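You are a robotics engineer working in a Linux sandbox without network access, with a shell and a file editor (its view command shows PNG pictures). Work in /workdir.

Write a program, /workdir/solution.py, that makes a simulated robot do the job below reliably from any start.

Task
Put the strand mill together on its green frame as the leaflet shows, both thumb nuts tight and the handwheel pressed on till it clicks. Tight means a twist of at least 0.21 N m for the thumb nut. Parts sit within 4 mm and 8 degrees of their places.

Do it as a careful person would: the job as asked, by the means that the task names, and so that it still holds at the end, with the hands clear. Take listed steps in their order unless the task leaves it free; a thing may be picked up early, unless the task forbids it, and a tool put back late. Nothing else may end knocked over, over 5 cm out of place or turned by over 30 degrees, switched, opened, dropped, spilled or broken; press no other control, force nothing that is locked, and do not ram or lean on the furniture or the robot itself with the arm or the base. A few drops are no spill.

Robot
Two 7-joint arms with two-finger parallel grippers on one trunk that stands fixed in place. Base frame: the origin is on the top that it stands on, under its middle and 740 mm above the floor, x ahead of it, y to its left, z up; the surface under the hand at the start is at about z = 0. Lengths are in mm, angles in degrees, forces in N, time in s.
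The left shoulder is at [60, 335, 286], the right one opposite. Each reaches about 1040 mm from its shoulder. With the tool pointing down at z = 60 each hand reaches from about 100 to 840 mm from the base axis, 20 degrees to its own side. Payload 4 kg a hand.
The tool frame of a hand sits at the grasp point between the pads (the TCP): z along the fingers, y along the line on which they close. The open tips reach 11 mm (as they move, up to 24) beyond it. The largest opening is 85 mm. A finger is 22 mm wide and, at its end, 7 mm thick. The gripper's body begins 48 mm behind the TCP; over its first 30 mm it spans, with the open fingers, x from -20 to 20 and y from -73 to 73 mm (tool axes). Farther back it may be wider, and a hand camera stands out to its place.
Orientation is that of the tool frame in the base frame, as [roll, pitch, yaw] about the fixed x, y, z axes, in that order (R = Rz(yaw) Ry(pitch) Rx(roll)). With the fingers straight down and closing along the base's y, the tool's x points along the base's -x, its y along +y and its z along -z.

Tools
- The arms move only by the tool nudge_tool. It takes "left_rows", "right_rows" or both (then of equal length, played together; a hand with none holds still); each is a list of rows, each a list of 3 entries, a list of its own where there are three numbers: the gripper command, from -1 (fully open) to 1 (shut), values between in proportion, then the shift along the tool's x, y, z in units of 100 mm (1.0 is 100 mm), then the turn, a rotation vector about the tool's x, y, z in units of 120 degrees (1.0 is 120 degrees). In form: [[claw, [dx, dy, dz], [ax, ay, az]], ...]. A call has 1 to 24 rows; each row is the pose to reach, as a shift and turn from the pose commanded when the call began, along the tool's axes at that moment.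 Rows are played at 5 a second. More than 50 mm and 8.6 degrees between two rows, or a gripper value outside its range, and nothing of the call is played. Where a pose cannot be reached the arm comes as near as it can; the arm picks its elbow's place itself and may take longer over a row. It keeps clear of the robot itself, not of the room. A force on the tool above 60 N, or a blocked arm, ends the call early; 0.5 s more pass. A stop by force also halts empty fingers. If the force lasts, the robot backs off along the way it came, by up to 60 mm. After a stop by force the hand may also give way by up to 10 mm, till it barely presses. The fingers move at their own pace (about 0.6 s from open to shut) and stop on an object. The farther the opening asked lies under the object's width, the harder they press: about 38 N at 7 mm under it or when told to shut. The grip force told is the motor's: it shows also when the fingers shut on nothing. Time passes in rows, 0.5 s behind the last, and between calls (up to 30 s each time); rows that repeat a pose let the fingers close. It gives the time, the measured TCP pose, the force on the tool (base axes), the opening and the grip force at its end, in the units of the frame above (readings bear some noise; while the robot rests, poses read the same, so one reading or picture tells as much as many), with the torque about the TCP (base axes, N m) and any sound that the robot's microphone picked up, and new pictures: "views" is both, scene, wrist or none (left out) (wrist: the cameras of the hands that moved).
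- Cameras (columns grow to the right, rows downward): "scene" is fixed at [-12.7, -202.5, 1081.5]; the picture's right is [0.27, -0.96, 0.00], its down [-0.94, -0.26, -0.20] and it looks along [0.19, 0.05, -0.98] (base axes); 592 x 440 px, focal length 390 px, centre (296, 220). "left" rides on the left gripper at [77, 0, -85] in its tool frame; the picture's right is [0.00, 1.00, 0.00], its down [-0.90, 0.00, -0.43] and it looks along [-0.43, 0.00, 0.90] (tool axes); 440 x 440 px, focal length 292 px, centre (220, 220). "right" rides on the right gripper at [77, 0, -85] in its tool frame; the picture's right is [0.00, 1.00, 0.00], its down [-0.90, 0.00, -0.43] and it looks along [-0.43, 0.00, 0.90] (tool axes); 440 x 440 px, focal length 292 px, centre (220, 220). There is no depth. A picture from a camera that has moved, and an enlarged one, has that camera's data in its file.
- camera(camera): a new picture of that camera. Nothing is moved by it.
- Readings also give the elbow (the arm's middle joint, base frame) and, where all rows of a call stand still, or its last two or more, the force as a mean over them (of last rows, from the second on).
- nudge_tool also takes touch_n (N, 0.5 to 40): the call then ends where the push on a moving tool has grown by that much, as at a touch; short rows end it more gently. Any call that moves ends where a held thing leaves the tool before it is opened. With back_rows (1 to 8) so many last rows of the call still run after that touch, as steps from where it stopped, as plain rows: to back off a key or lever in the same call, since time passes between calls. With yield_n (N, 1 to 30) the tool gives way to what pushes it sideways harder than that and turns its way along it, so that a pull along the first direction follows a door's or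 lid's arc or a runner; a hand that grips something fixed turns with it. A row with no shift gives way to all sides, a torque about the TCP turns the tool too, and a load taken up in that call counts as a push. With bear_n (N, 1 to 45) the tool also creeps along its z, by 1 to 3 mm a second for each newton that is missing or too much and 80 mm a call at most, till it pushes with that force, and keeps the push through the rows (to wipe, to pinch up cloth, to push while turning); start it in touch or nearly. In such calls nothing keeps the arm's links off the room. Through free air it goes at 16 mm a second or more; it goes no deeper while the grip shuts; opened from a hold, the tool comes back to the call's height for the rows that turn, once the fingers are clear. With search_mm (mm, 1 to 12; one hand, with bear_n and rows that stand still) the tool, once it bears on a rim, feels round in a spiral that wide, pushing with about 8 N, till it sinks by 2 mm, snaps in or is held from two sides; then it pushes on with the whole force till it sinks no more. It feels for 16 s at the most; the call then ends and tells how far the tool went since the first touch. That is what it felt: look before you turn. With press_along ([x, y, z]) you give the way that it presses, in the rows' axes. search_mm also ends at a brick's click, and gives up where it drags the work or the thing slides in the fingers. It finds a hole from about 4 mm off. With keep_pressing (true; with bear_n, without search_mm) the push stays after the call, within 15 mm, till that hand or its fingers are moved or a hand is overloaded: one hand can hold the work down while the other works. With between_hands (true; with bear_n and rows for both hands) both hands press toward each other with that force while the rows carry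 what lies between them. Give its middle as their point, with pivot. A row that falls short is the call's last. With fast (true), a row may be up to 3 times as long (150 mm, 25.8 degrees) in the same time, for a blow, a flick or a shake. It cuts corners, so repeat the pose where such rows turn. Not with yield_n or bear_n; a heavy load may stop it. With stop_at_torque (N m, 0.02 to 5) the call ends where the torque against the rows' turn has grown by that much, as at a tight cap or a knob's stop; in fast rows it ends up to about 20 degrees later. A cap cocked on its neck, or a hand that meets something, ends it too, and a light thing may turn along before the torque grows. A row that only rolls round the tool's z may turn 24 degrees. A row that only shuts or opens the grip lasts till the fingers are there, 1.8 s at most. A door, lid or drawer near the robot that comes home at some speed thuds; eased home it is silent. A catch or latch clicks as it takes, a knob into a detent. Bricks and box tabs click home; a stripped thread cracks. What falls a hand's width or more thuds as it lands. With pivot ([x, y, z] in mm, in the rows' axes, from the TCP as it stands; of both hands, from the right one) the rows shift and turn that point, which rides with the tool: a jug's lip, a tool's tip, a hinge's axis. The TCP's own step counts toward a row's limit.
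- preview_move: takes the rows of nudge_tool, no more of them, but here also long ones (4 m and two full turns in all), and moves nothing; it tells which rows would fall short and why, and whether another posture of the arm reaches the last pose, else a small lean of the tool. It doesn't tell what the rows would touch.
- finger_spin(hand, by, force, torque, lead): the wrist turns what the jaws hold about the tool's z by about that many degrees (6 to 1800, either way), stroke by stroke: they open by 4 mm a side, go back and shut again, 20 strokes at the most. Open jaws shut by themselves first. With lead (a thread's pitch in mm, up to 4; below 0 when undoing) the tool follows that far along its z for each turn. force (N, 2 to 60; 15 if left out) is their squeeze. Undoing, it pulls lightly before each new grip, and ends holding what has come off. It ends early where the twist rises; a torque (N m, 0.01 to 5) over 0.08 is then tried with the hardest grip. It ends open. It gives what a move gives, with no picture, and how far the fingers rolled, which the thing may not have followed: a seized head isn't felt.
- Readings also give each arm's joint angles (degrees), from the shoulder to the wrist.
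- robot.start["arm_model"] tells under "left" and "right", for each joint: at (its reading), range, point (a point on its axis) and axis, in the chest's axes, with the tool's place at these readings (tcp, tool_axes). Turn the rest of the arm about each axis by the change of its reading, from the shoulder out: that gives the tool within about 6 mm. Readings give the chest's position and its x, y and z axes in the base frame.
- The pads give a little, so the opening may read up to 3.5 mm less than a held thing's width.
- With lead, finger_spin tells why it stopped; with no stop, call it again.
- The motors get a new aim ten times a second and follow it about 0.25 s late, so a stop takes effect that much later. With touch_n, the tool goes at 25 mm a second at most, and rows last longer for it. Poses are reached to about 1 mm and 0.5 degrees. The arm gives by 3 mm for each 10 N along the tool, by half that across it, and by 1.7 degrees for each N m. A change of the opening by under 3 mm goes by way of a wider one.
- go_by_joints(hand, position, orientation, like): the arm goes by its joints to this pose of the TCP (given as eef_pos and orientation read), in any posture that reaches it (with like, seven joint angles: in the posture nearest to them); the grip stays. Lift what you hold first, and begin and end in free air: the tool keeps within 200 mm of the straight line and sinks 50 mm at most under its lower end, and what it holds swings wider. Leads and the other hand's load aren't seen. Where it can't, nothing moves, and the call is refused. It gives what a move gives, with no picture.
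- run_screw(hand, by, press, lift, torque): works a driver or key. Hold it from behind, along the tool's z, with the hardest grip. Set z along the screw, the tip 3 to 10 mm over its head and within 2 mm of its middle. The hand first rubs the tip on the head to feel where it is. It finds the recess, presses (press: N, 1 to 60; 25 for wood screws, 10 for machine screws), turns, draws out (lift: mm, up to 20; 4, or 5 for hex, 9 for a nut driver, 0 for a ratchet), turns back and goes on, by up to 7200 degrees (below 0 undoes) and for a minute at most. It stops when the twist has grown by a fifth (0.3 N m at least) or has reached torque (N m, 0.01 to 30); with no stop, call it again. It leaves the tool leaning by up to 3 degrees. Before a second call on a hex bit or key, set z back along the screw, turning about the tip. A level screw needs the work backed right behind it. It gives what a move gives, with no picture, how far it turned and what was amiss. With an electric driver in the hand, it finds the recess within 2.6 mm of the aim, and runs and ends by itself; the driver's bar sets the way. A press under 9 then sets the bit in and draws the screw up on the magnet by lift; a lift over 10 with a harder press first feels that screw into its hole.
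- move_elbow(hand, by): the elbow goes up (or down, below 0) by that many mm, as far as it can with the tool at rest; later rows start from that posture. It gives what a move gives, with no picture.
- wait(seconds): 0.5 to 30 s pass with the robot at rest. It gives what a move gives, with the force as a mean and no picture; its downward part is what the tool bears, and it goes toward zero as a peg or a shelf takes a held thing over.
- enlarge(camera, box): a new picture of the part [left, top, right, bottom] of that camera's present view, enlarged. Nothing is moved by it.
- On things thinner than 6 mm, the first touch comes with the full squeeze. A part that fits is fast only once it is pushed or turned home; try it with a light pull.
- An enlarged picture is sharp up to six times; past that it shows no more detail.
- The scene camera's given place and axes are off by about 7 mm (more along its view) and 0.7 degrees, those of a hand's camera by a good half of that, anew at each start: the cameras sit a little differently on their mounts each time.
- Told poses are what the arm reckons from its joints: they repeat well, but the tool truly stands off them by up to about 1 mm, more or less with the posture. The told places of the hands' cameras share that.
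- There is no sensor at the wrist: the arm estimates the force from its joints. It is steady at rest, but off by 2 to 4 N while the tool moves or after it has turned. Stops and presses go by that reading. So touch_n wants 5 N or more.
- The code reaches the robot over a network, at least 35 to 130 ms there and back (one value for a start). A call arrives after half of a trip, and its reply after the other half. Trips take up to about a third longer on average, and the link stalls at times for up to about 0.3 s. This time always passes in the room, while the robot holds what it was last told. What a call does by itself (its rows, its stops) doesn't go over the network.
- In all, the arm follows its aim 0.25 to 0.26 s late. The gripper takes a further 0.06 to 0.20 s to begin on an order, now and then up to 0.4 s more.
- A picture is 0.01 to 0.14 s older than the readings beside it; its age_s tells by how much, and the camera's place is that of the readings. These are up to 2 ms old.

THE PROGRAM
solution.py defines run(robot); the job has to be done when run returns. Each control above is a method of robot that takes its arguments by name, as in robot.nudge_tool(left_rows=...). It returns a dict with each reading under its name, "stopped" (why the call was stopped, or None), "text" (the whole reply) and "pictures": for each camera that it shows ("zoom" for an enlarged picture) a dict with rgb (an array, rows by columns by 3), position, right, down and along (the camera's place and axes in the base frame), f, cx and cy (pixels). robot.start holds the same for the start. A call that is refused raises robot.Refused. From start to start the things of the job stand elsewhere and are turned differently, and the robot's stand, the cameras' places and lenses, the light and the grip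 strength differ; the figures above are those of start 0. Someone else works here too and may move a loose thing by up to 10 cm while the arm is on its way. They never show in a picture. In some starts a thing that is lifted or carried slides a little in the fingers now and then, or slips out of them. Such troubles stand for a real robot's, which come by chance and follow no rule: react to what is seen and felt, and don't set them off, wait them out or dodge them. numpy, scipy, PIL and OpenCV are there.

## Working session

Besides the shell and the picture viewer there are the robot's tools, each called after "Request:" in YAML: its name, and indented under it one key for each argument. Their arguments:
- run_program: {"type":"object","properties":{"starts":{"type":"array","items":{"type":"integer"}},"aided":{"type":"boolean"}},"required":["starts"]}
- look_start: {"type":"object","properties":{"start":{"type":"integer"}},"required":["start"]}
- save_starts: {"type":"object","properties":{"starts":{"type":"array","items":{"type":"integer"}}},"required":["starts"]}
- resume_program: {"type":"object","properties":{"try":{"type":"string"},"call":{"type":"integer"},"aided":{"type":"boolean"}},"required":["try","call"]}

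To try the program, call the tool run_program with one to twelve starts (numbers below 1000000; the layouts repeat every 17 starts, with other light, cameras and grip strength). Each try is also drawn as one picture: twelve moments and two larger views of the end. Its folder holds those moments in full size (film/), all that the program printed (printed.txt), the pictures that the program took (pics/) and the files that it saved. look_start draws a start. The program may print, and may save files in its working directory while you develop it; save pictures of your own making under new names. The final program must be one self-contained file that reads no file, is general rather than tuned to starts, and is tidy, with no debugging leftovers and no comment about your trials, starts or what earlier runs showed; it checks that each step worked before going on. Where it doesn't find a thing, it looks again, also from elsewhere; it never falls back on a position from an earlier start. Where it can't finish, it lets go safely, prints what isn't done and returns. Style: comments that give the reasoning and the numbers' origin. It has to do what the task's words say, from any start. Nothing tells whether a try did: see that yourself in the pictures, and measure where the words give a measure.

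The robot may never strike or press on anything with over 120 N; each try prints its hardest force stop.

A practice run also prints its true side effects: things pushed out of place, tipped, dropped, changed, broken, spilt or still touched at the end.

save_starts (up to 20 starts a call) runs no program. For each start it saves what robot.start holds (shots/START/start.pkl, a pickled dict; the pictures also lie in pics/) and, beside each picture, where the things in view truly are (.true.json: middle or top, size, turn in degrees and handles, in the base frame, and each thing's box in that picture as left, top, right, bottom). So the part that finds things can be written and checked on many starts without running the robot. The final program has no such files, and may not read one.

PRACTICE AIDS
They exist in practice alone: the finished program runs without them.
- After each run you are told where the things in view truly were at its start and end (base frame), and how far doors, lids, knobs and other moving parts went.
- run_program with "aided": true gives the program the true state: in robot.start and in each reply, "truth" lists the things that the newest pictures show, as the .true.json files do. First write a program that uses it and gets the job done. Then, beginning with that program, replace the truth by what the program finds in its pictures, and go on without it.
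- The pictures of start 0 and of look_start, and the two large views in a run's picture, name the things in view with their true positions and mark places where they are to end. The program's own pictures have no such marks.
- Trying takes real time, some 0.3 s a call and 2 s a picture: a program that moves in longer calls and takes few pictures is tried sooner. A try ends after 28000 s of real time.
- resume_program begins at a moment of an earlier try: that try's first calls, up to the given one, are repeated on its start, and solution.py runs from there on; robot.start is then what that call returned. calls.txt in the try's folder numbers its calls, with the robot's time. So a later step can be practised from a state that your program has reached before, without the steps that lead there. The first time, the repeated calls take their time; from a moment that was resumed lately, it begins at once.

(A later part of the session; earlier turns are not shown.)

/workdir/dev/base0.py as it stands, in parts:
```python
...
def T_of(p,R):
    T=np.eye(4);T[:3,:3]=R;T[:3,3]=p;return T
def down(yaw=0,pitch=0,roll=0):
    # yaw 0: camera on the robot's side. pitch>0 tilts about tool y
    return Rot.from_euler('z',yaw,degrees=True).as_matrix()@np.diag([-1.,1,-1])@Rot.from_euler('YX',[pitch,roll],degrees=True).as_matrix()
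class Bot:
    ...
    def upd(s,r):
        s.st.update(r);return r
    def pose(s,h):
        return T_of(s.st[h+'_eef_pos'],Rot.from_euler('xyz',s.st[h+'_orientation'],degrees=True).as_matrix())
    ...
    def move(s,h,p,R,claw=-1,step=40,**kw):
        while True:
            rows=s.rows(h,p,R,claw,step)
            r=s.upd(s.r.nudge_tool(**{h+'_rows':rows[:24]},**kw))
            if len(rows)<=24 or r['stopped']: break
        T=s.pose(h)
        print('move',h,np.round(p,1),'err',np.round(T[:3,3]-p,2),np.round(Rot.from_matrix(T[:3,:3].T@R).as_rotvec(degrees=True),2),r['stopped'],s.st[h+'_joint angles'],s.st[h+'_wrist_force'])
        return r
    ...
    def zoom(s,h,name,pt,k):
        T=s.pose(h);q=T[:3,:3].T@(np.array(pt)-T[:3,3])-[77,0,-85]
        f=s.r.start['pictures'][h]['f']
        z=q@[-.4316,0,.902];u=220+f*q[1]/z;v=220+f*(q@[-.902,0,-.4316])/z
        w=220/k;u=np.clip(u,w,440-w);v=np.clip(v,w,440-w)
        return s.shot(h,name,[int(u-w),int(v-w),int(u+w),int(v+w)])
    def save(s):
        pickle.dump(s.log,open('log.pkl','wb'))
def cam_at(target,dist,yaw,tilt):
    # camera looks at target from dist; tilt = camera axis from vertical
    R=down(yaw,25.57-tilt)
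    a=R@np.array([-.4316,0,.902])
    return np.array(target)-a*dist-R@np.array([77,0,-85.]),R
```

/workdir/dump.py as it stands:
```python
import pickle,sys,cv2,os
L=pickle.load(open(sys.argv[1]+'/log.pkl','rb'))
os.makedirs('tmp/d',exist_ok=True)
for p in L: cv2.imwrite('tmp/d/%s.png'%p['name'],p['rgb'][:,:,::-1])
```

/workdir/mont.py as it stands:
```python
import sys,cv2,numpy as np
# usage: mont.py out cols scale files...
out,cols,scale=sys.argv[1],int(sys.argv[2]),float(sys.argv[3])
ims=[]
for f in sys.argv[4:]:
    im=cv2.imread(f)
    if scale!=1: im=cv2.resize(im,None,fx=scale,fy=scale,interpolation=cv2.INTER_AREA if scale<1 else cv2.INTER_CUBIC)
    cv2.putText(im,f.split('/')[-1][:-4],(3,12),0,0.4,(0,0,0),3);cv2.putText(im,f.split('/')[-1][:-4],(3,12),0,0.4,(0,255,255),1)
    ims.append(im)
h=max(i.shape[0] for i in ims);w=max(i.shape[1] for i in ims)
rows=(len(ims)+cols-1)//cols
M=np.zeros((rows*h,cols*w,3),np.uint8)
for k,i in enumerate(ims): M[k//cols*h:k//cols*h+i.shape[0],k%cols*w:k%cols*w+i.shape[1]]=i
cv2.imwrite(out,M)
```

View /workdir/tmp/m.png

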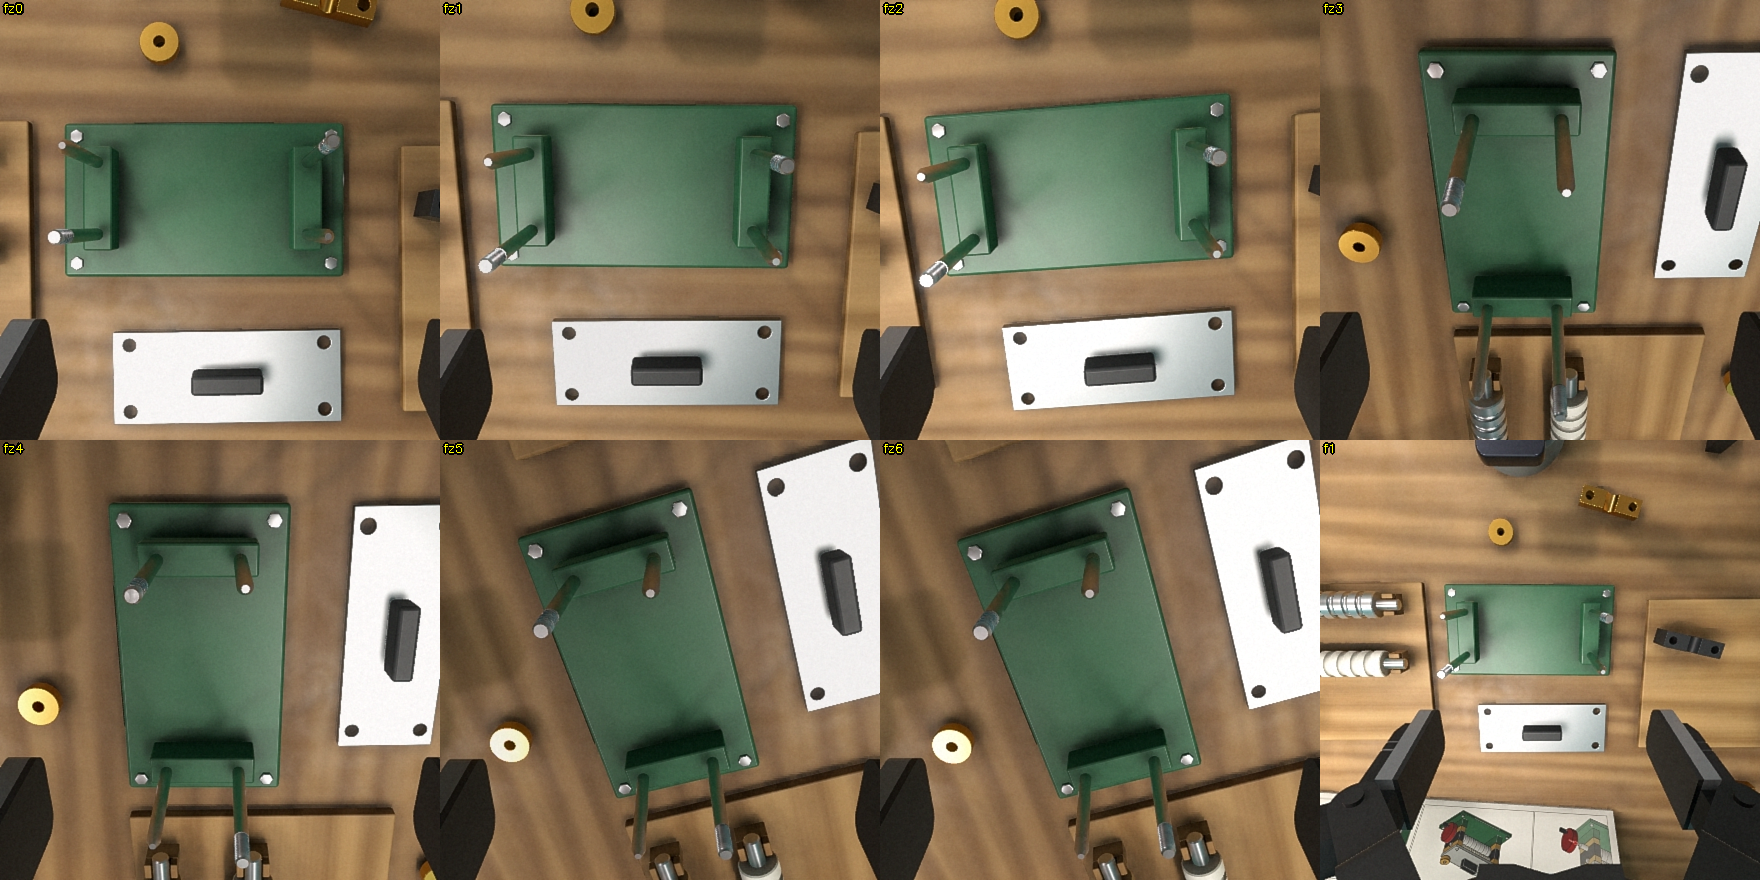

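View /workdir/tmp/n.png

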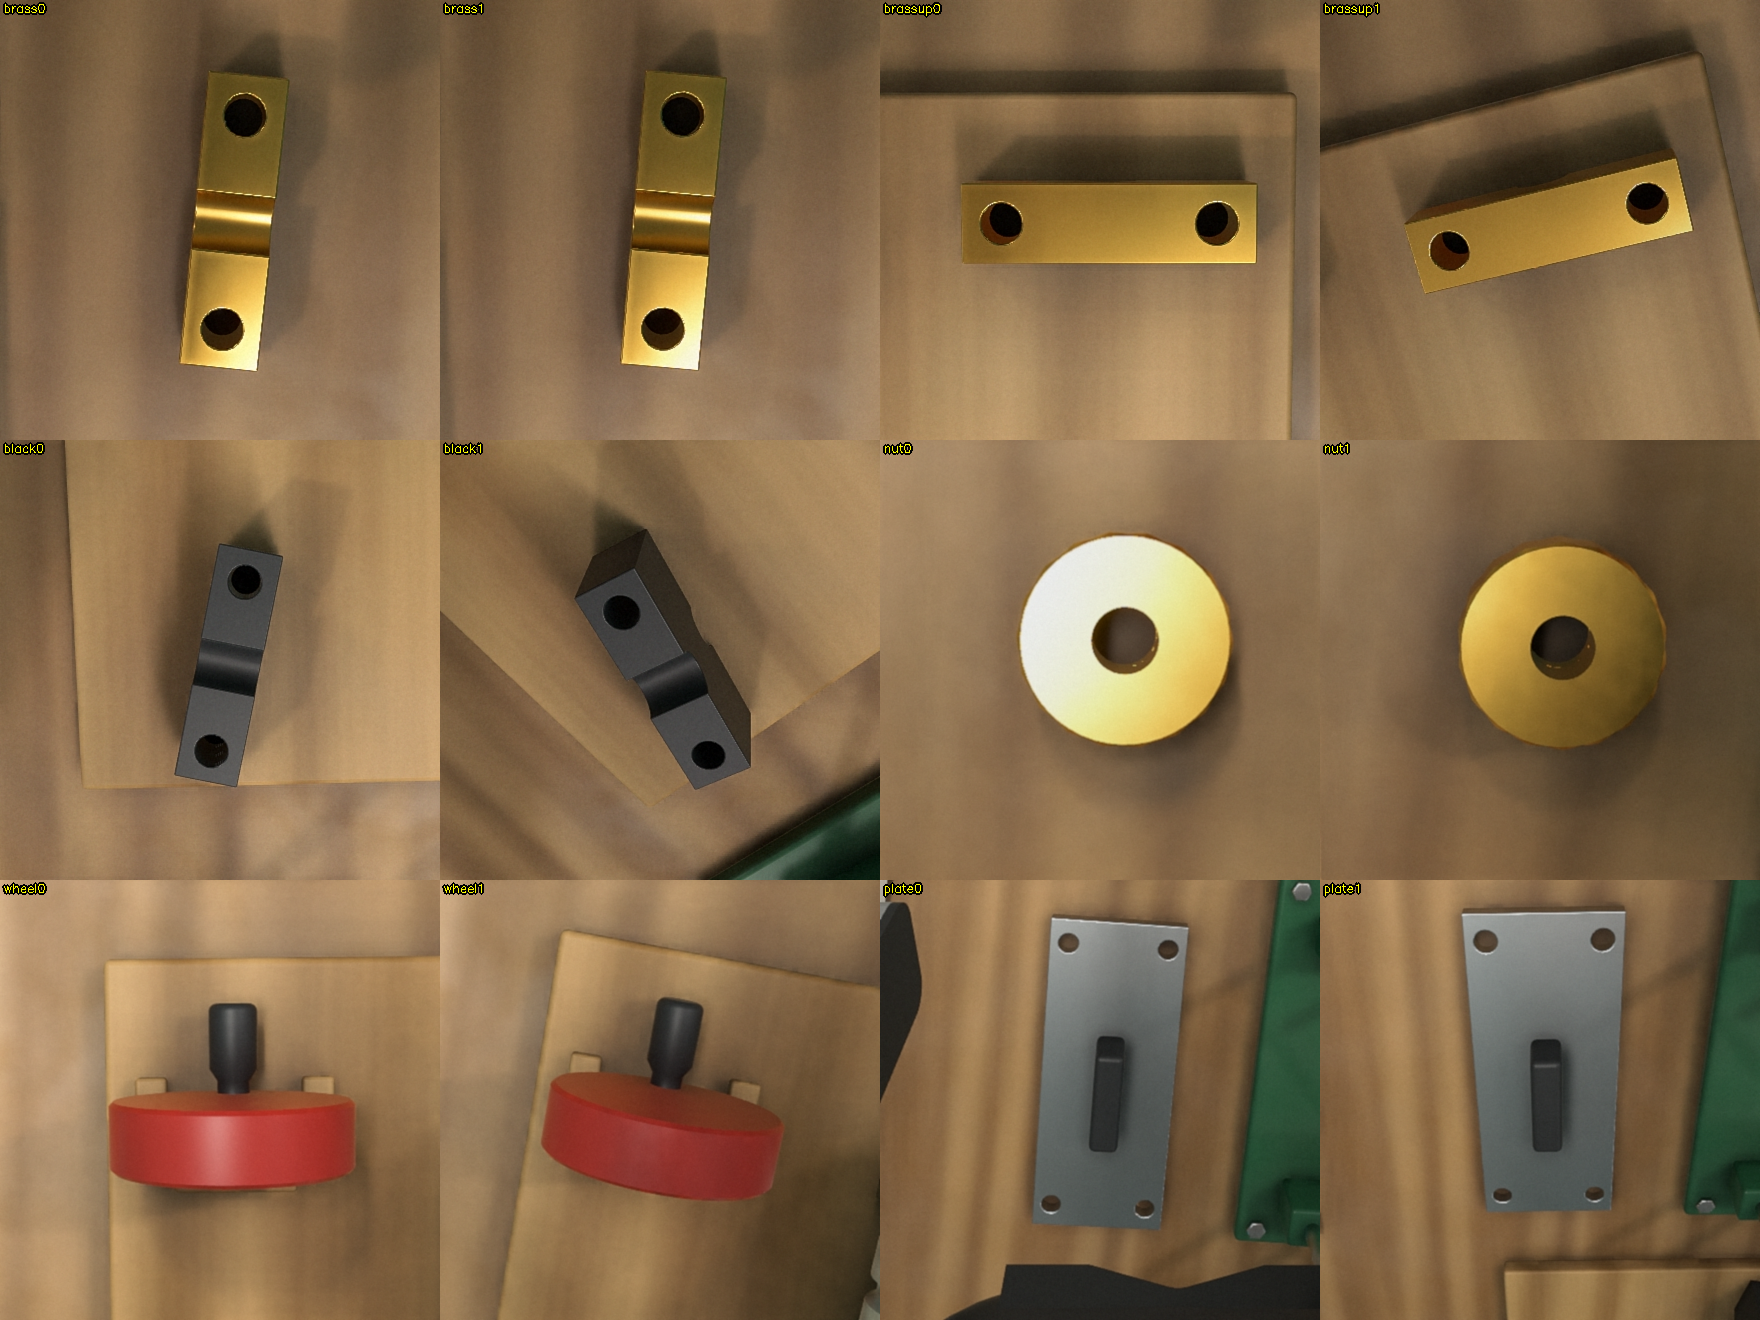

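```bash
cd /workdir; cat > tmp/k.py <<'E'
import pickle,numpy as np
from scipy.spatial.transform import Rotation as Rot
np.set_printoptions(precision=3,suppress=True,linewidth=150)
for s in range(17):
    d=pickle.load(open(f'shots/{s}/start.pkl','rb'))
    print(s,d['chest position'],d['chest axes'][0],d['left_eef_pos'],np.round(d['left_joint angles']),d['right_eef_pos'],np.round(d['right_joint angles']),d['pictures']['left']['f'],d['pictures']['right']['f'],d['pictures']['scene']['f'],d['pictures']['scene']['position'])
    if s not in (0,4): continue
    for h in ('left','right'):
        m=d['arm_model'][h]
        R=np.eye(3);t=np.zeros(3);P=[];A=[]
        for a,p,q in zip(m['axis'],m['point'],m['at']):
            a=np.array(a);p=np.array(p)
            P.append(R@p+t);A.append(R@a)
            r=Rot.from_rotvec(-a*np.radians(q)).as_matrix()
            t=t+R@(p-r@p);R=R@r
        print(np.hstack([P,A]),R@m['tcp']+t,(R@np.array(m['tool_axes']).T).ravel())
        p=d['pictures'][h];Rt=Rot.from_euler('xyz',d[h+'_orientation'],degrees=True).as_matrix()
        print(Rt.T@(p['position']-np.array(d[h+'_eef_pos'])),Rt.T@p['along'])
E
python3 tmp/k.py
```

```text
0 [-0.1, 0.0, 285.8] [1.0, 0.0004, 0.0] [445.4, 115.9, 307.7] [  1.  24. -43.  83.  16.  80. 136.] [396.3, -233.0, 391.3] [-44.  21. -84.  84.  21.  93. 141.] 291.9 291.9 390.1 [ -12.7 -202.5 1081.5]
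[[  60.     330.    -128.3      0.       0.      -1.   ]
 [  60.028  335.401   -0.      -0.       1.       0.   ]
 [  60.033  341.726  210.43     0.       0.       1.   ]
 [  60.017  335.403  420.813    0.       1.      -0.   ]
 [  60.086  328.987  629.305    0.       0.       1.   ]
 [  60.041  328.842  735.198   -0.       1.      -0.   ]
 [  60.076  328.676  902.698    0.       0.       1.   ]] [  60.065  328.7   1044.698] [-1.  0.  0. -0. -1.  0.  0.  0.  1.]
[ 77.2     0.335 -84.1  ] [-0.432 -0.001  0.902]
[[  60.    -330.    -128.3      0.       0.       1.   ]
 [  59.997 -335.376    0.       0.       1.       0.   ]
 [  59.981 -341.782  210.367    0.      -0.      -1.   ]
 [  60.041 -335.407  420.769    0.       1.      -0.   ]
 [  60.01  -328.977  629.182    0.      -0.      -1.   ]
 [  59.952 -328.819  735.138   -0.       1.      -0.   ]
 [  60.01  -328.632  902.639    0.      -0.      -1.   ]] [  60.046 -328.686 1044.64 ] [-1.  0. -0. -0. -1.  0. -0.  0.  1.]
[ 77.903  -0.579 -85.401] [-0.432 -0.001  0.902]
1 [0.1, -0.1, 285.8] [1.0, 0.0, 0.0] [446.6, 482.9, 320.2] [   3.   16.   33.   88.   -9.   79. -149.] [455.2, -62.1, 366.7] [ 25.  24. -15.  66.   6.  91. 141.] 291.9 291.9 425.6 [ -31.7   10.5 1114.5]
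2 [0.0, 0.1, 285.8] [1.0, 0.0, 0.0] [401.5, 366.0, 307.6] [114. -45.  71. 102.  42.  94. 134.] [372.9, -48.3, 303.6] [ 34.  16. -10.  88.   3.  76. 135.] 291.9 291.9 604.4 [-200.1  411.2  923.8]
3 [-0.2, -0.2, 285.7] [1.0, 0.0004, 0.0] [543.3, 14.6, 336.3] [ 30.  39.  -8.  45.   5.  96. 144.] [465.2, -408.0, 300.5] [  33.   22.   63.   92.  -20.   79. -148.] 291.9 291.9 442.2 [ -73.3  137.  1047.6]
4 [-0.0, -0.0, 285.8] [1.0, 0.0004, 0.0] [395.7, 234.5, 354.7] [133. -36.  74.  94.  35.  96. 122.] [440.7, -129.0, 322.1] [  2.  21. -37.  83.  13.  81. 141.] 291.9 291.9 604.4 [-100.2  -23.6 1069.6]
[[  60.     330.    -128.3      0.       0.      -1.   ]
 [  60.039  335.376    0.      -0.       1.       0.   ]
 [  59.973  341.759  210.412   -0.       0.       1.   ]
 [  59.936  335.374  420.855    0.       1.       0.   ]
 [  59.932  328.978  629.31    -0.      -0.       1.   ]
 [  59.926  328.819  735.257    0.       1.       0.   ]
 [  59.934  328.643  902.657   -0.       0.       1.   ]] [  59.871  328.716 1044.757] [-1. -0. -0.  0. -1.  0. -0.  0.  1.]
[ 77.154  -0.165 -84.035] [-0.43  -0.     0.903]
[[  60.    -330.    -128.3      0.       0.       1.   ]
 [  60.005 -335.404    0.       0.       1.       0.   ]
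 [  60.027 -341.702  210.379   -0.       0.      -1.   ]
 [  59.955 -335.306  420.757    0.       1.      -0.   ]
 [  59.858 -328.923  629.253    0.      -0.      -1.   ]
 [  59.921 -328.768  735.106    0.       1.      -0.   ]
 [  59.861 -328.52   902.506    0.      -0.      -1.   ]] [  59.907 -328.499 1044.606] [-1. -0. -0.  0. -1.  0. -0.  0.  1.]
[ 76.55   -0.716 -85.365] [-0.431  0.001  0.902]
5 [0.0, -0.2, 285.9] [1.0, 0.0, 0.0] [343.7, 305.3, 384.1] [ -89.  -18.  -68.   95.  -16.   92. -159.] [446.8, -109.0, 294.2] [  7.  23. -33.  84.  13.  77. 139.] 291.9 291.9 604.4 [-116.8  -56.3 1027.4]
6 [-0.1, 0.1, 285.9] [1.0, 0.0, 0.0] [208.4, 781.6, 301.2] [-45.  27.  43.  79. -18.  81. -92.] [375.8, 15.7, 300.8] [ 50.  22.   4.  79.  -2.  78. 134.] 291.9 291.9 604.4 [-103.9  177.7 1386.4]
7 [-0.1, -0.0, 285.9] [1.0, 0.0004, 0.0] [444.8, 113.6, 293.1] [  6.  23. -34.  85.  13.  76. 139.] [480.6, -253.3, 318.5] [-33.  34. -76.  83.  33.  88. 139.] 291.9 291.9 585.9 [  42.7 -301.9 1081.9]
8 [0.0, -0.0, 285.8] [1.0, 0.0004, 0.0] [355.4, 123.5, 365.2] [ 12.   8. -27.  88.   4.  85. 141.] [472.2, -269.4, 290.1] [-37.  33. -73.  89.  31.  81. 141.] 291.9 291.9 523.2 [  -6.7 -177.7 1091.9]
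9 [0.2, -0.0, 285.8] [1.0, 0.0, 0.0] [313.3, 208.8, 394.6] [ 72.  -8.  40.  96.   5.  90. 148.] [370.8, -60.1, 320.0] [ 32.  15. -11.  87.   3.  78. 136.] 291.9 291.9 491.1 [-116.5  149.3 1037.9]
10 [-0.1, 0.2, 285.8] [1.0, 0.0, 0.0] [403.9, 479.3, 391.0] [  22.   11.   58.   83.   -9.   91. -145.] [375.4, 17.5, 318.6] [ 51.  22.   5.  77.  -2.  81. 134.] 291.9 291.9 531.8 [  -6.6  136.5 1108.7]
11 [-0.1, -0.1, 285.7] [1.0, 0.0, 0.0] [405.6, 217.4, 350.3] [-13.  10. -37.  90.   6.  82. 156.] [452.4, -82.8, 345.7] [ 19.  22. -21.  73.   8.  86. 141.] 291.9 291.9 477.9 [-115.4   91.3 1033.1]
12 [-0.0, -0.0, 285.6] [1.0, 0.0, 0.0] [497.2, 381.1, 335.1] [  17.   19.   34.   81.  -10.   83. -163.] [360.7, -107.4, 395.0] [ 21.   9. -19.  81.   3.  90. 140.] 291.9 291.9 562.3 [  72.5  102.7 1112.4]
13 [-0.0, -0.1, 285.7] [1.0, 0.0004, 0.0] [348.5, 141.6, 397.3] [ 12.   5. -24.  85.   2.  90. 145.] [359.5, -110.2, 376.4] [ 16.   9. -24.  84.   4.  87. 140.] 291.9 291.9 604.4 [-558.6 -984.7 1288.1]
14 [-0.1, -0.1, 285.7] [1.0, 0.0, 0.0] [437.2, 397.5, 290.8] [115. -46.  79.  98.  45.  92. 142.] [454.2, -70.9, 365.4] [ 24.  23. -16.  68.   6.  90. 142.] 291.9 291.9 425.3 [  32.7   -5.4 1064.5]
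15 [-0.1, -0.1, 285.9] [1.0, 0.0004, 0.0] [431.7, 158.3, 335.8] [  2.  16. -31.  85.   8.  82. 147.] [413.1, -200.9, 333.4] [-31.  22. -72.  90.  21.  83. 138.] 291.9 291.9 371.0 [  85.7    4.1 1103. ]
16 [-0.1, -0.0, 285.8] [1.0, 0.0004, 0.0] [417.7, 348.1, 306.1] [116. -38.  80. 100.  37.  88. 140.] [375.6, -23.9, 356.6] [ 44.  17.   0.  76.   0.  86. 136.] 291.9 291.9 604.4 [  -5.8  361.8 1056.8]
```

```bash
cd /workdir; cat >> dev/base0.py <<'E'
def spin(axis, angle):
    """Rotation matrices about a unit axis; angle in degrees, any shape."""
    a=np.radians(np.asarray(angle,float))[...,None,None]
    K=np.cross(np.eye(3),axis)
    return np.eye(3)+np.sin(a)*K+(1-np.cos(a))*(K@K)
X,Y,Z=np.eye(3)
class Chain:
    def __init__(s,m,chest):
        R=np.eye(3);t=np.zeros(3);P=[];A=[]
        for a,p,q in zip(m['axis'],m['point'],m['at']):
            a=np.array(a)/np.linalg.norm(a);p=np.array(p)
            P.append(R@p+t+chest);A.append(R@a)
            r=spin(a,-q);t=t+R@(p-r@p);R=R@r
        s.P=np.array(P);s.A=np.array(A);s.home=T_of(R@m['tcp']+t+chest,R@np.array(m['tool_axes']).T)
        s.lo,s.hi=np.array(m['range']).T
    def fk(s,q):
        q=np.atleast_2d(q);n=len(q)
        R=np.tile(np.eye(3),(n,1,1));t=np.zeros((n,3));P=[];A=[]
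        for i in range(7):
            P.append(R@s.P[i]+t);A.append(R@s.A[i])
            R=R@spin(s.A[i],q[:,i]);t=P[-1]-R@s.P[i]
        return np.stack(P,1),np.stack(A,1),R@s.home[:3,:3],R@s.home[:3,3]+t
    def refine(s,q,T,it=5):
        for _ in range(it):
            P,A,R,p=s.fk(q)
            e=np.hstack([(T[:3,3]-p)/300,Rot.from_matrix(T[:3,:3]@R.transpose(0,2,1)).as_rotvec()])
            J=np.concatenate([np.cross(A,p[:,None]-P)/300,A],2)
            q=q+np.degrees((J@np.linalg.solve(J.transpose(0,2,1)@J+1e-4*np.eye(6),e[...,None]))[...,0])
        return q,np.linalg.norm(e,axis=1)*300
    def postures(s,T,sw=np.arange(-60,61,10)):
        S=np.array([*s.P[0,:2],s.P[1,2]]);a=s.P[3,2]-s.P[1,2];b=s.P[5,2]-s.P[3,2]
        W=T[:3,3]-(s.home[2,3]-s.P[5,2])*T[:3,2];d=np.linalg.norm(W-S)
        if not abs(a-b)<d<a+b: return np.zeros((0,7)),np.zeros(0)
        u=(W-S)/d;side=np.cross(Z,u);side/=np.linalg.norm(side);up=np.cross(u,side)
        ca=(a*a+d*d-b*b)/(2*a*d);r=np.radians(sw)[:,None]
        e=ca*u+np.sqrt(1-ca*ca)*(np.cos(r)*up+np.sin(r)*side);f=(W-S-a*e)/b
        q1=np.degrees(np.arctan2(e[:,1],e[:,0]));q2=np.degrees(np.arccos(e[:,2]))
        R=spin(Z,q1)@spin(Y,q2);f=np.einsum('nij,ni->nj',R,f)
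        q3=np.degrees(np.arctan2(f[:,1],f[:,0]));q4=np.degrees(np.arccos(f[:,2]))
        M=(R@spin(Z,q3)@spin(Y,q4)).transpose(0,2,1)@T[:3,:3]@s.home[:3,:3].T
        q=np.stack([q1,q2,q3,q4,*np.degrees([np.arctan2(M[:,1,2],M[:,0,2]),np.arccos(np.clip(M[:,2,2],-1,1)),np.arctan2(M[:,2,1],-M[:,2,0])])],1)
        q=np.vstack([q,q*[1,1,1,1,1,-1,1]+[0,0,0,0,180,0,180]])
        q=(q*s.A.sum(1)+180)%360-180
        q,err=s.refine(q,T)
        ok=(err<.5)&(q>s.lo+2).all(1)&(q<s.hi-2).all(1)
        return q[ok],np.tile(sw,2)[ok]
def goto(b,h,p,R):
    ch=Chain(b.r.start['arm_model'][h],np.array(b.r.start['chest position']))
    q,sw=ch.postures(T_of(p,R))
    if not len(q): print('no ik',h,np.round(p));return False
    q0=np.array(b.st[h+'_joint angles'])
    m=np.minimum(q-ch.lo,ch.hi-q)
    c=np.abs(sw)+.1*np.abs(q-q0).max(1)+2*np.maximum(0,20-m).sum(1)+np.maximum(0,15-abs(q[:,5]))*2
    for i in np.argsort(c)[:3]:
        t0=b.st['clock']
        try: r=b.upd(b.r.go_by_joints(hand=h,position=list(map(float,p)),orientation=list(Rot.from_matrix(R).as_euler('xyz',degrees=True)),like=list(q[i])))
        except b.r.Refused as e: print('refused',np.round(q0),np.round(q[i]),e);continue
        T=b.pose(h);q1=np.array(b.st[h+'_joint angles'])
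        print('goto',h,np.round(p),'q',np.round(q[i]),'dq',np.round(q1-q[i]),'err',np.round(T[:3,3]-p,1),'fk',np.round(ch.fk(q1)[3][0]-T[:3,3],1),r['stopped'],round(b.st['clock']-t0,1))
        return True
    return False
np.set_printoptions(suppress=True,linewidth=200)
E
cat dev/base0.py - > solution.py <<'E'
def run(robot):
    b=Bot(robot)
    F=[235,25,50]
    goto(b,'right',[350,-450,350],down(90))
    goto(b,'left',[350,450,350],down(-90))
    for h,sg in (('left',1),('right',-1)):
      for i,(yaw,tilt,d) in enumerate([(0,25,330),(45,35,300),(90,25,300),(135,45,300),(180,25,300),(180,55,280),(-135,25,300),(-100,10,300)]):
        p,R=cam_at(F,d,sg*yaw,tilt)
        if goto(b,h,p,R): b.zoom(h,h[0]+'fz%d'%i,F,1.8)
      goto(b,h,[350,sg*450,350],down(-90*sg))
    for nm,P,k,V in [('nut',[404,-170,8],6,[(-90,65,230),(-45,60,230)]),('wheel',[334,-302,38],3.5,[(-90,65,230),(90,65,230),(180,60,230),(-130,45,230)]),('roll',[225,-220,30],1.8,[(180,25,330),(180,50,300),(-90,55,300),(-135,45,300)]),('pole',[0,0,100],1,[(180,70,330),(-120,70,330)])]:
      for i,(yaw,tilt,d) in enumerate(V):
        p,R=cam_at(P,d,yaw,tilt)
        if goto(b,'right',p+[0,0,150],R):
            b.move('right',p,R)
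            b.zoom('right',nm+'%d'%i,P,k)
            b.move('right',p+[0,0,150],R)
    b.save()
E
```

```text
(no output)
```

Request:
run_program:
  starts: [4]
  aided: true

```text
start 4: the program ran to its end; ended at 169 s after 80 calls; force stops 0; side effects: none; picture: runs/004_start4/film.png
truly, at the start (base frame, mm): brass bearing block middle [78.0, 99.0, 8.0], turned 166.0 degrees; black spacer block middle [-7.0, 213.0, 16.0], turned 83.0 degrees; brass bearing block middle [225.0, 321.0, 18.0], turned -89.0 degrees; brass bearing block middle [431.0, 277.0, 8.0], turned 174.0 degrees; black spacer block middle [230.0, 193.0, 26.0], turned -12.0 degrees; brass bearing block middle [325.0, 322.0, 18.0], turned -89.0 degrees; top plate middle [347.0, 27.0, 15.0], turned -89.0 degrees; silver grooved roller middle [190.0, -224.0, 32.0], turned 4.0 degrees; white grooved roller middle [257.0, -214.0, 32.0], turned -3.0 degrees; thumb nut middle [404.0, -170.0, 8.0], turned 118.0 degrees; thumb nut middle [109.0, -21.0, 8.0], turned -127.0 degrees; red handwheel middle [334.0, -302.0, 38.0], turned -179.0 degrees; mill leaflet middle [555.0, -89.0, 133.0], turned -93.0 degrees; block board middle [275.0, 251.0, 5.0], turned -89.0 degrees; roller board middle [265.0, -224.0, 17.0], turned -89.0 degrees
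truly, at the end (base frame, mm): brass bearing block middle [78.0, 99.0, 8.0], turned 166.0 degrees; black spacer block middle [-7.0, 213.0, 16.0], turned 83.0 degrees; brass bearing block middle [225.0, 321.0, 18.0], turned -89.0 degrees; brass bearing block middle [431.0, 277.0, 8.0], turned 174.0 degrees; black spacer block middle [230.0, 193.0, 26.0], turned -12.0 degrees; brass bearing block middle [325.0, 322.0, 18.0], turned -89.0 degrees; top plate middle [347.0, 27.0, 15.0], turned -89.0 degrees; silver grooved roller middle [190.0, -224.0, 32.0], turned 4.0 degrees; white grooved roller middle [257.0, -214.0, 32.0], turned -3.0 degrees; thumb nut middle [404.0, -170.0, 8.0], turned 118.0 degrees; thumb nut middle [109.0, -21.0, 8.0], turned -127.0 degrees; red handwheel middle [334.0, -302.0, 38.0], turned -179.0 degrees; block board middle [275.0, 251.0, 5.0], turned -89.0 degrees; roller board middle [265.0, -224.0, 17.0], turned -89.0 degrees
0.5 -0.4] None 2.3
move right [ 373.7 -254.7  146.1] err [-1.28  0.21 -0.98] [-0.3   0.27  0.28] None [20.8, 27.0, -1.4, 108.6, 10.6, 62.6, 21.6] [-0.4, 0.6, 2.7]
move right [ 373.7 -254.7  296.1] err [-0.18 -0.09  1.72] [ 0.1  -0.53 -0.28] None [20.1, 15.2, -2.2, 93.7, 9.3, 88.1, 25.8] [-0.5, 1.9, 1.6]
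goto right [ 288. -220.  393.] q [-118.    9. -147.   98.    5.   90.  -29.] dq [ 8.  1.  6. -0.  1. -0. -2.] err [0.4 0.1 0.1] fk [-0.3  0.  -0.4] None 7.0
move right [ 288.3 -220.   243.3] err [-0.51 -0.5   0.1 ] [ 0.3   0.07 -0.2 ] None [-108.7, 3.0, -132.5, 121.3, 3.1, 60.4, -25.6] [-1.6, 1.4, 3.3]
move right [ 288.3 -220.   393.3] err [-0.41 -0.8  -0.4 ] [-0.1  -0.13 -0.1 ] None [-109.3, 10.4, -140.6, 97.9, 6.9, 89.6, -32.0] [-1.0, 2.0, 2.0]
goto right [ 350. -220.  327.] q [ 15.  18.   0.  87.  -6.  99. -14.] dq [-1. -0. -1. -0. -0. -0. -0.] err [0.3 0.2 0. ] fk [0.  0.1 0.2] None 7.0
move right [ 349.5 -220.   177.3] err [-0.44 -0.2  -0.28] [0.07 0.17 0.36] None [13.9, 27.1, -1.0, 102.9, -5.8, 73.9, -11.7] [0.6, 2.7, 2.6]
move right [ 349.5 -220.   327.3] err [-0.34  0.    0.92] [-0.18 -0.43 -0.18] None [13.8, 17.2, -0.9, 86.9, -6.0, 99.0, -14.8] [-0.8, 2.3, 1.6]
goto right [225. -83. 316.] q [67. 19.  0. 90. 11. 99. 22.] dq [-2. -0. -3.  0.  1. -0. -1.] err [-0.3 -0.4 -0.3] fk [-0.2 -0.2  0.2] None 3.1
move right [225.  -83.1 165.9] err [-0.7  -0.1  -0.06] [-0.2   0.27 -0.  ] None [66.1, 29.5, -1.7, 104.4, 11.8, 74.5, 16.0] [0.1, 1.0, 2.7]
move right [225.  -83.1 315.9] err [-0.2  -0.    0.14] [ 0.1  -0.33 -0.  ] None [65.0, 18.3, -3.2, 90.0, 11.6, 98.8, 20.8] [-0.2, 2.2, 1.1]
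goto right [ 304. -141.  338.] q [39. 14.  0. 88.  2. 98.  6.] dq [-1. -0. -1.  0.  0. -0. -0.] err [-0.1 -0.5  0.4] fk [-0.2  0.1 -0.3] None 2.0
move right [ 303.7 -141.3  187.6] err [-0.25 -0.15 -0.97] [0.03 0.17 0.09] None [38.4, 23.0, -1.4, 105.3, 2.5, 71.2, 4.1] [-1.3, 2.3, 3.1]
move right [ 303.7 -141.3  337.6] err [ 0.05 -0.05  1.23] [ 0.03 -0.23  0.09] None [37.8, 14.0, -2.1, 87.6, 2.2, 97.6, 5.1] [-0.9, 2.8, 2.0]
goto right [196.  -0. 356.] q [ 43.  25.   0.  81. -30. 107. -43.] dq [ 0.  0.  1.  0. -0.  0.  0.] err [-0.1  0.1 -0.5] fk [ 0.1  0.  -0. ] None 3.3
move right [195.6  -0.  206.1] err [ 0.31 -0.4   0.14] [-0.03  0.37  0.07] None [42.7, 35.4, -0.1, 94.9, -28.6, 86.2, -31.3] [-0.8, 2.7, 3.5]
move right [195.6  -0.  356.1] err [-1.09 -0.4   0.54] [-0.2  -0.73  0.  ] None [42.6, 25.0, -0.9, 81.2, -29.5, 106.2, -43.6] [0.1, 1.9, 1.2]
no ik right [ 98. 169. 356.]
```

```bash
cd /workdir; head -n 24 runs/004_start4/printed.txt | cut -c1-260; grep -c refused runs/004_start4/printed.txt; rm tmp/d/*; python3 dump.py runs/004_start4; cd tmp/d; python3 ../../mont.py ../m.png 4 1 ?fz?.png;  python3 ../../mont.py ../n.png 4 1 nut?.png wheel?.png roll?.png pole?.png
```

```text
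goto right [ 350 -450  350] q [-23.   0.   0.  98.  -0.  81. -67.] dq [ 4. -0.  3.  0.  0.  0. -0.] err [-0.3 -0.1 -0.2] fk [-0.5  0.2 -0.3] None 11.2
goto left [350 450 350] q [-23.   0.   0.  98.  -0.  81. -67.] dq [19. -1. 19.  1.  0. -0.  0.] err [ 0.2  0.4 -0.1] fk [-0.   0.1  0.2] None 10.3
goto left [172.  25. 263.] q [ 69.   6.   0. 109.  -1.  65. 111.] dq [-7.  0. -8. -0.  1. -0. -1.] err [ 0.2  0.  -0.2] fk [ 0.1 -0.2 -0. ] None 9.7
goto left [177. -33. 224.] q [ 78.  19.   0. 101.   9.  66.  53.] dq [-2.  0. -2. -0.  1.  0. -1.] err [ 0.  -0.2  0. ] fk [-0.1 -0.7  0.6] None 3.8
goto left [235. -26. 236.] q [ 63.  16.   0. 102.  -0.  62.  27.] dq [-1. -0. -2. -0.  1.  0. -1.] err [-0.1  0.2  0.4] fk [0.3 0.1 0.2] None 2.2
goto left [314. -54. 208.] q [54. 39.  0. 71. -3. 88. -9.] dq [-1.  0. -1.  0.  0. -0. -0.] err [ 0.3  0.5 -0.1] fk [-0.3  0.3 -0.5] None 2.7
goto left [286.  25. 236.] q [ 54.  14.   0. 104.   1.  61. -54.] dq [ 3. -0.  3.  0. -1. -0.  1.] err [ 0.2  0.3 -0.3] fk [ 0.  -0.2  0.1] None 3.1
goto left [356.  25. 174.] q [ 34.  40.   0.  81. -16.  84. -29.] dq [-1.  0. -1. -0.  1. -0. -1.] err [-0.3  0.1 -0.6] fk [ 0.2 -0.1  0.6] None 2.2
goto left [271.  61. 236.] q [ 52.   9.   0. 110.   1.  60. -98.] dq [ 2. -0.  2.  0. -0. -0.  0.] err [-0.2  0.2 -0.6] fk [0.  0.3 0.3] None 4.3
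goto left [235.  26. 243.] q [  67.   19.    0.   98.    9.   76. -150.] dq [ 1.  0.  2. -0. -0. -0.  0.] err [ 0.1 -0.1 -0.5] fk [-0.1 -0.5  0.4] None 3.5
goto left [350 450 350] q [-23.   0.   0.  98.  -0.  81. -67.] dq [15. -1. 15.  0.  0. -0.  0.] err [0.3 0.4 0.3] fk [ 0.  -0.2  0.4] None 5.2
goto right [172.  25. 263.] q [ 72.  12.   0. 102.  -1.  67. 108.] dq [-0.  0. -1. -0.  1.  0. -1.] err [-0.3  0.3  0.2] fk [ 0.  -0.3  0.1] None 9.6
goto right [177.  83. 224.] q [80. 24.  0. 92.  8. 69. 52.] dq [ 0. -0.  1.  0. -1. -0.  1.] err [ 0.5 -0.3  0.3] fk [-0.5 -0.1  0. ] None 3.7
goto right [235.  76. 236.] q [66. 21.  0. 93. -0. 65. 24.] dq [-0. -0. -1.  0.  0. -0. -0.] err [ 0.2 -0.2  0.1] fk [-0.2  0.3  0.4] None 2.4
goto right [314. 104. 208.] q [ 57.  45.   0.  60.  -4.  94. -12.] dq [-0.  0. -1. -0.  0.  0. -0.] err [-0.3  0.2 -0.1] fk [-0.6  0.2  0.3] None 2.6
goto right [286.  25. 236.] q [ 58.  19.   0.  97.   1.  64. -58.] dq [ 1.  0.  2. -0. -1.  0.  0.] err [ 0.3 -0.  -0. ] fk [ 0.6 -0.5 -0.3] None 3.3
goto right [356.  25. 174.] q [ 38.  44.   0.  73. -18.  87. -33.] dq [-0.  0. -1. -0.  1. -0. -0.] err [-0.6 -0.1 -0.1] fk [ 0.3  0.1 -0.3] None 2.2
goto right [271. -11. 236.] q [  57.   15.    0.  103.    1.   62. -102.] dq [-0.  0. -0. -0. -0.  0.  0.] err [0.4 0.2 0.2] fk [-0.  -0.5 -0. ] None 4.3
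goto right [235.  24. 243.] q [  70.   25.    0.   89.    8.   80. -152.] dq [ 0.  0.  1. -0. -1.  0.  1.] err [-0.2 -0.1  0.3] fk [-0.2 -0.2 -0.3] None 3.4
goto right [ 350 -450  350] q [-23.   0.   0.  98.  -0.  81. -67.] dq [10. -0. 10.  0. -0.  0.  0.] err [ 0.1 -0.3  0.1] fk [ 0.   0.2 -0.5] None 5.1
goto right [404. -75. 238.] q [53. 41.  0. 72. 23. 99. 35.] dq [-0. -0. -1.  0.  0. -0. -1.] err [ 0.1 -0.1 -0.3] fk [-0.3  0.1  0.1] None 5.9
move right [404.  -75.   88.4] err [-0.3   0.22  0.45] [ 0.01  0.07 -0.23] None [52.7, 52.9, 0.1, 79.5, 23.0, 81.6, 26.8] [-0.7, 1.8, 1.9]
move right [404.  -75.  238.4] err [ 0.3  -0.08 -0.15] [-0.17 -0.23  0.16] None [52.0, 41.4, -0.8, 71.6, 23.2, 99.3, 34.4] [0.5, 1.4, 0.4]
goto right [ 342. -108.  246.] q [ 65.  17.   0. 109.  34.  71.  53.] dq [-1.  0. -2. -0.  0.  0. -1.] err [-0.2  0.7 -0.4] fk [-0.2 -0.4  0.1] None 2.4
0
```

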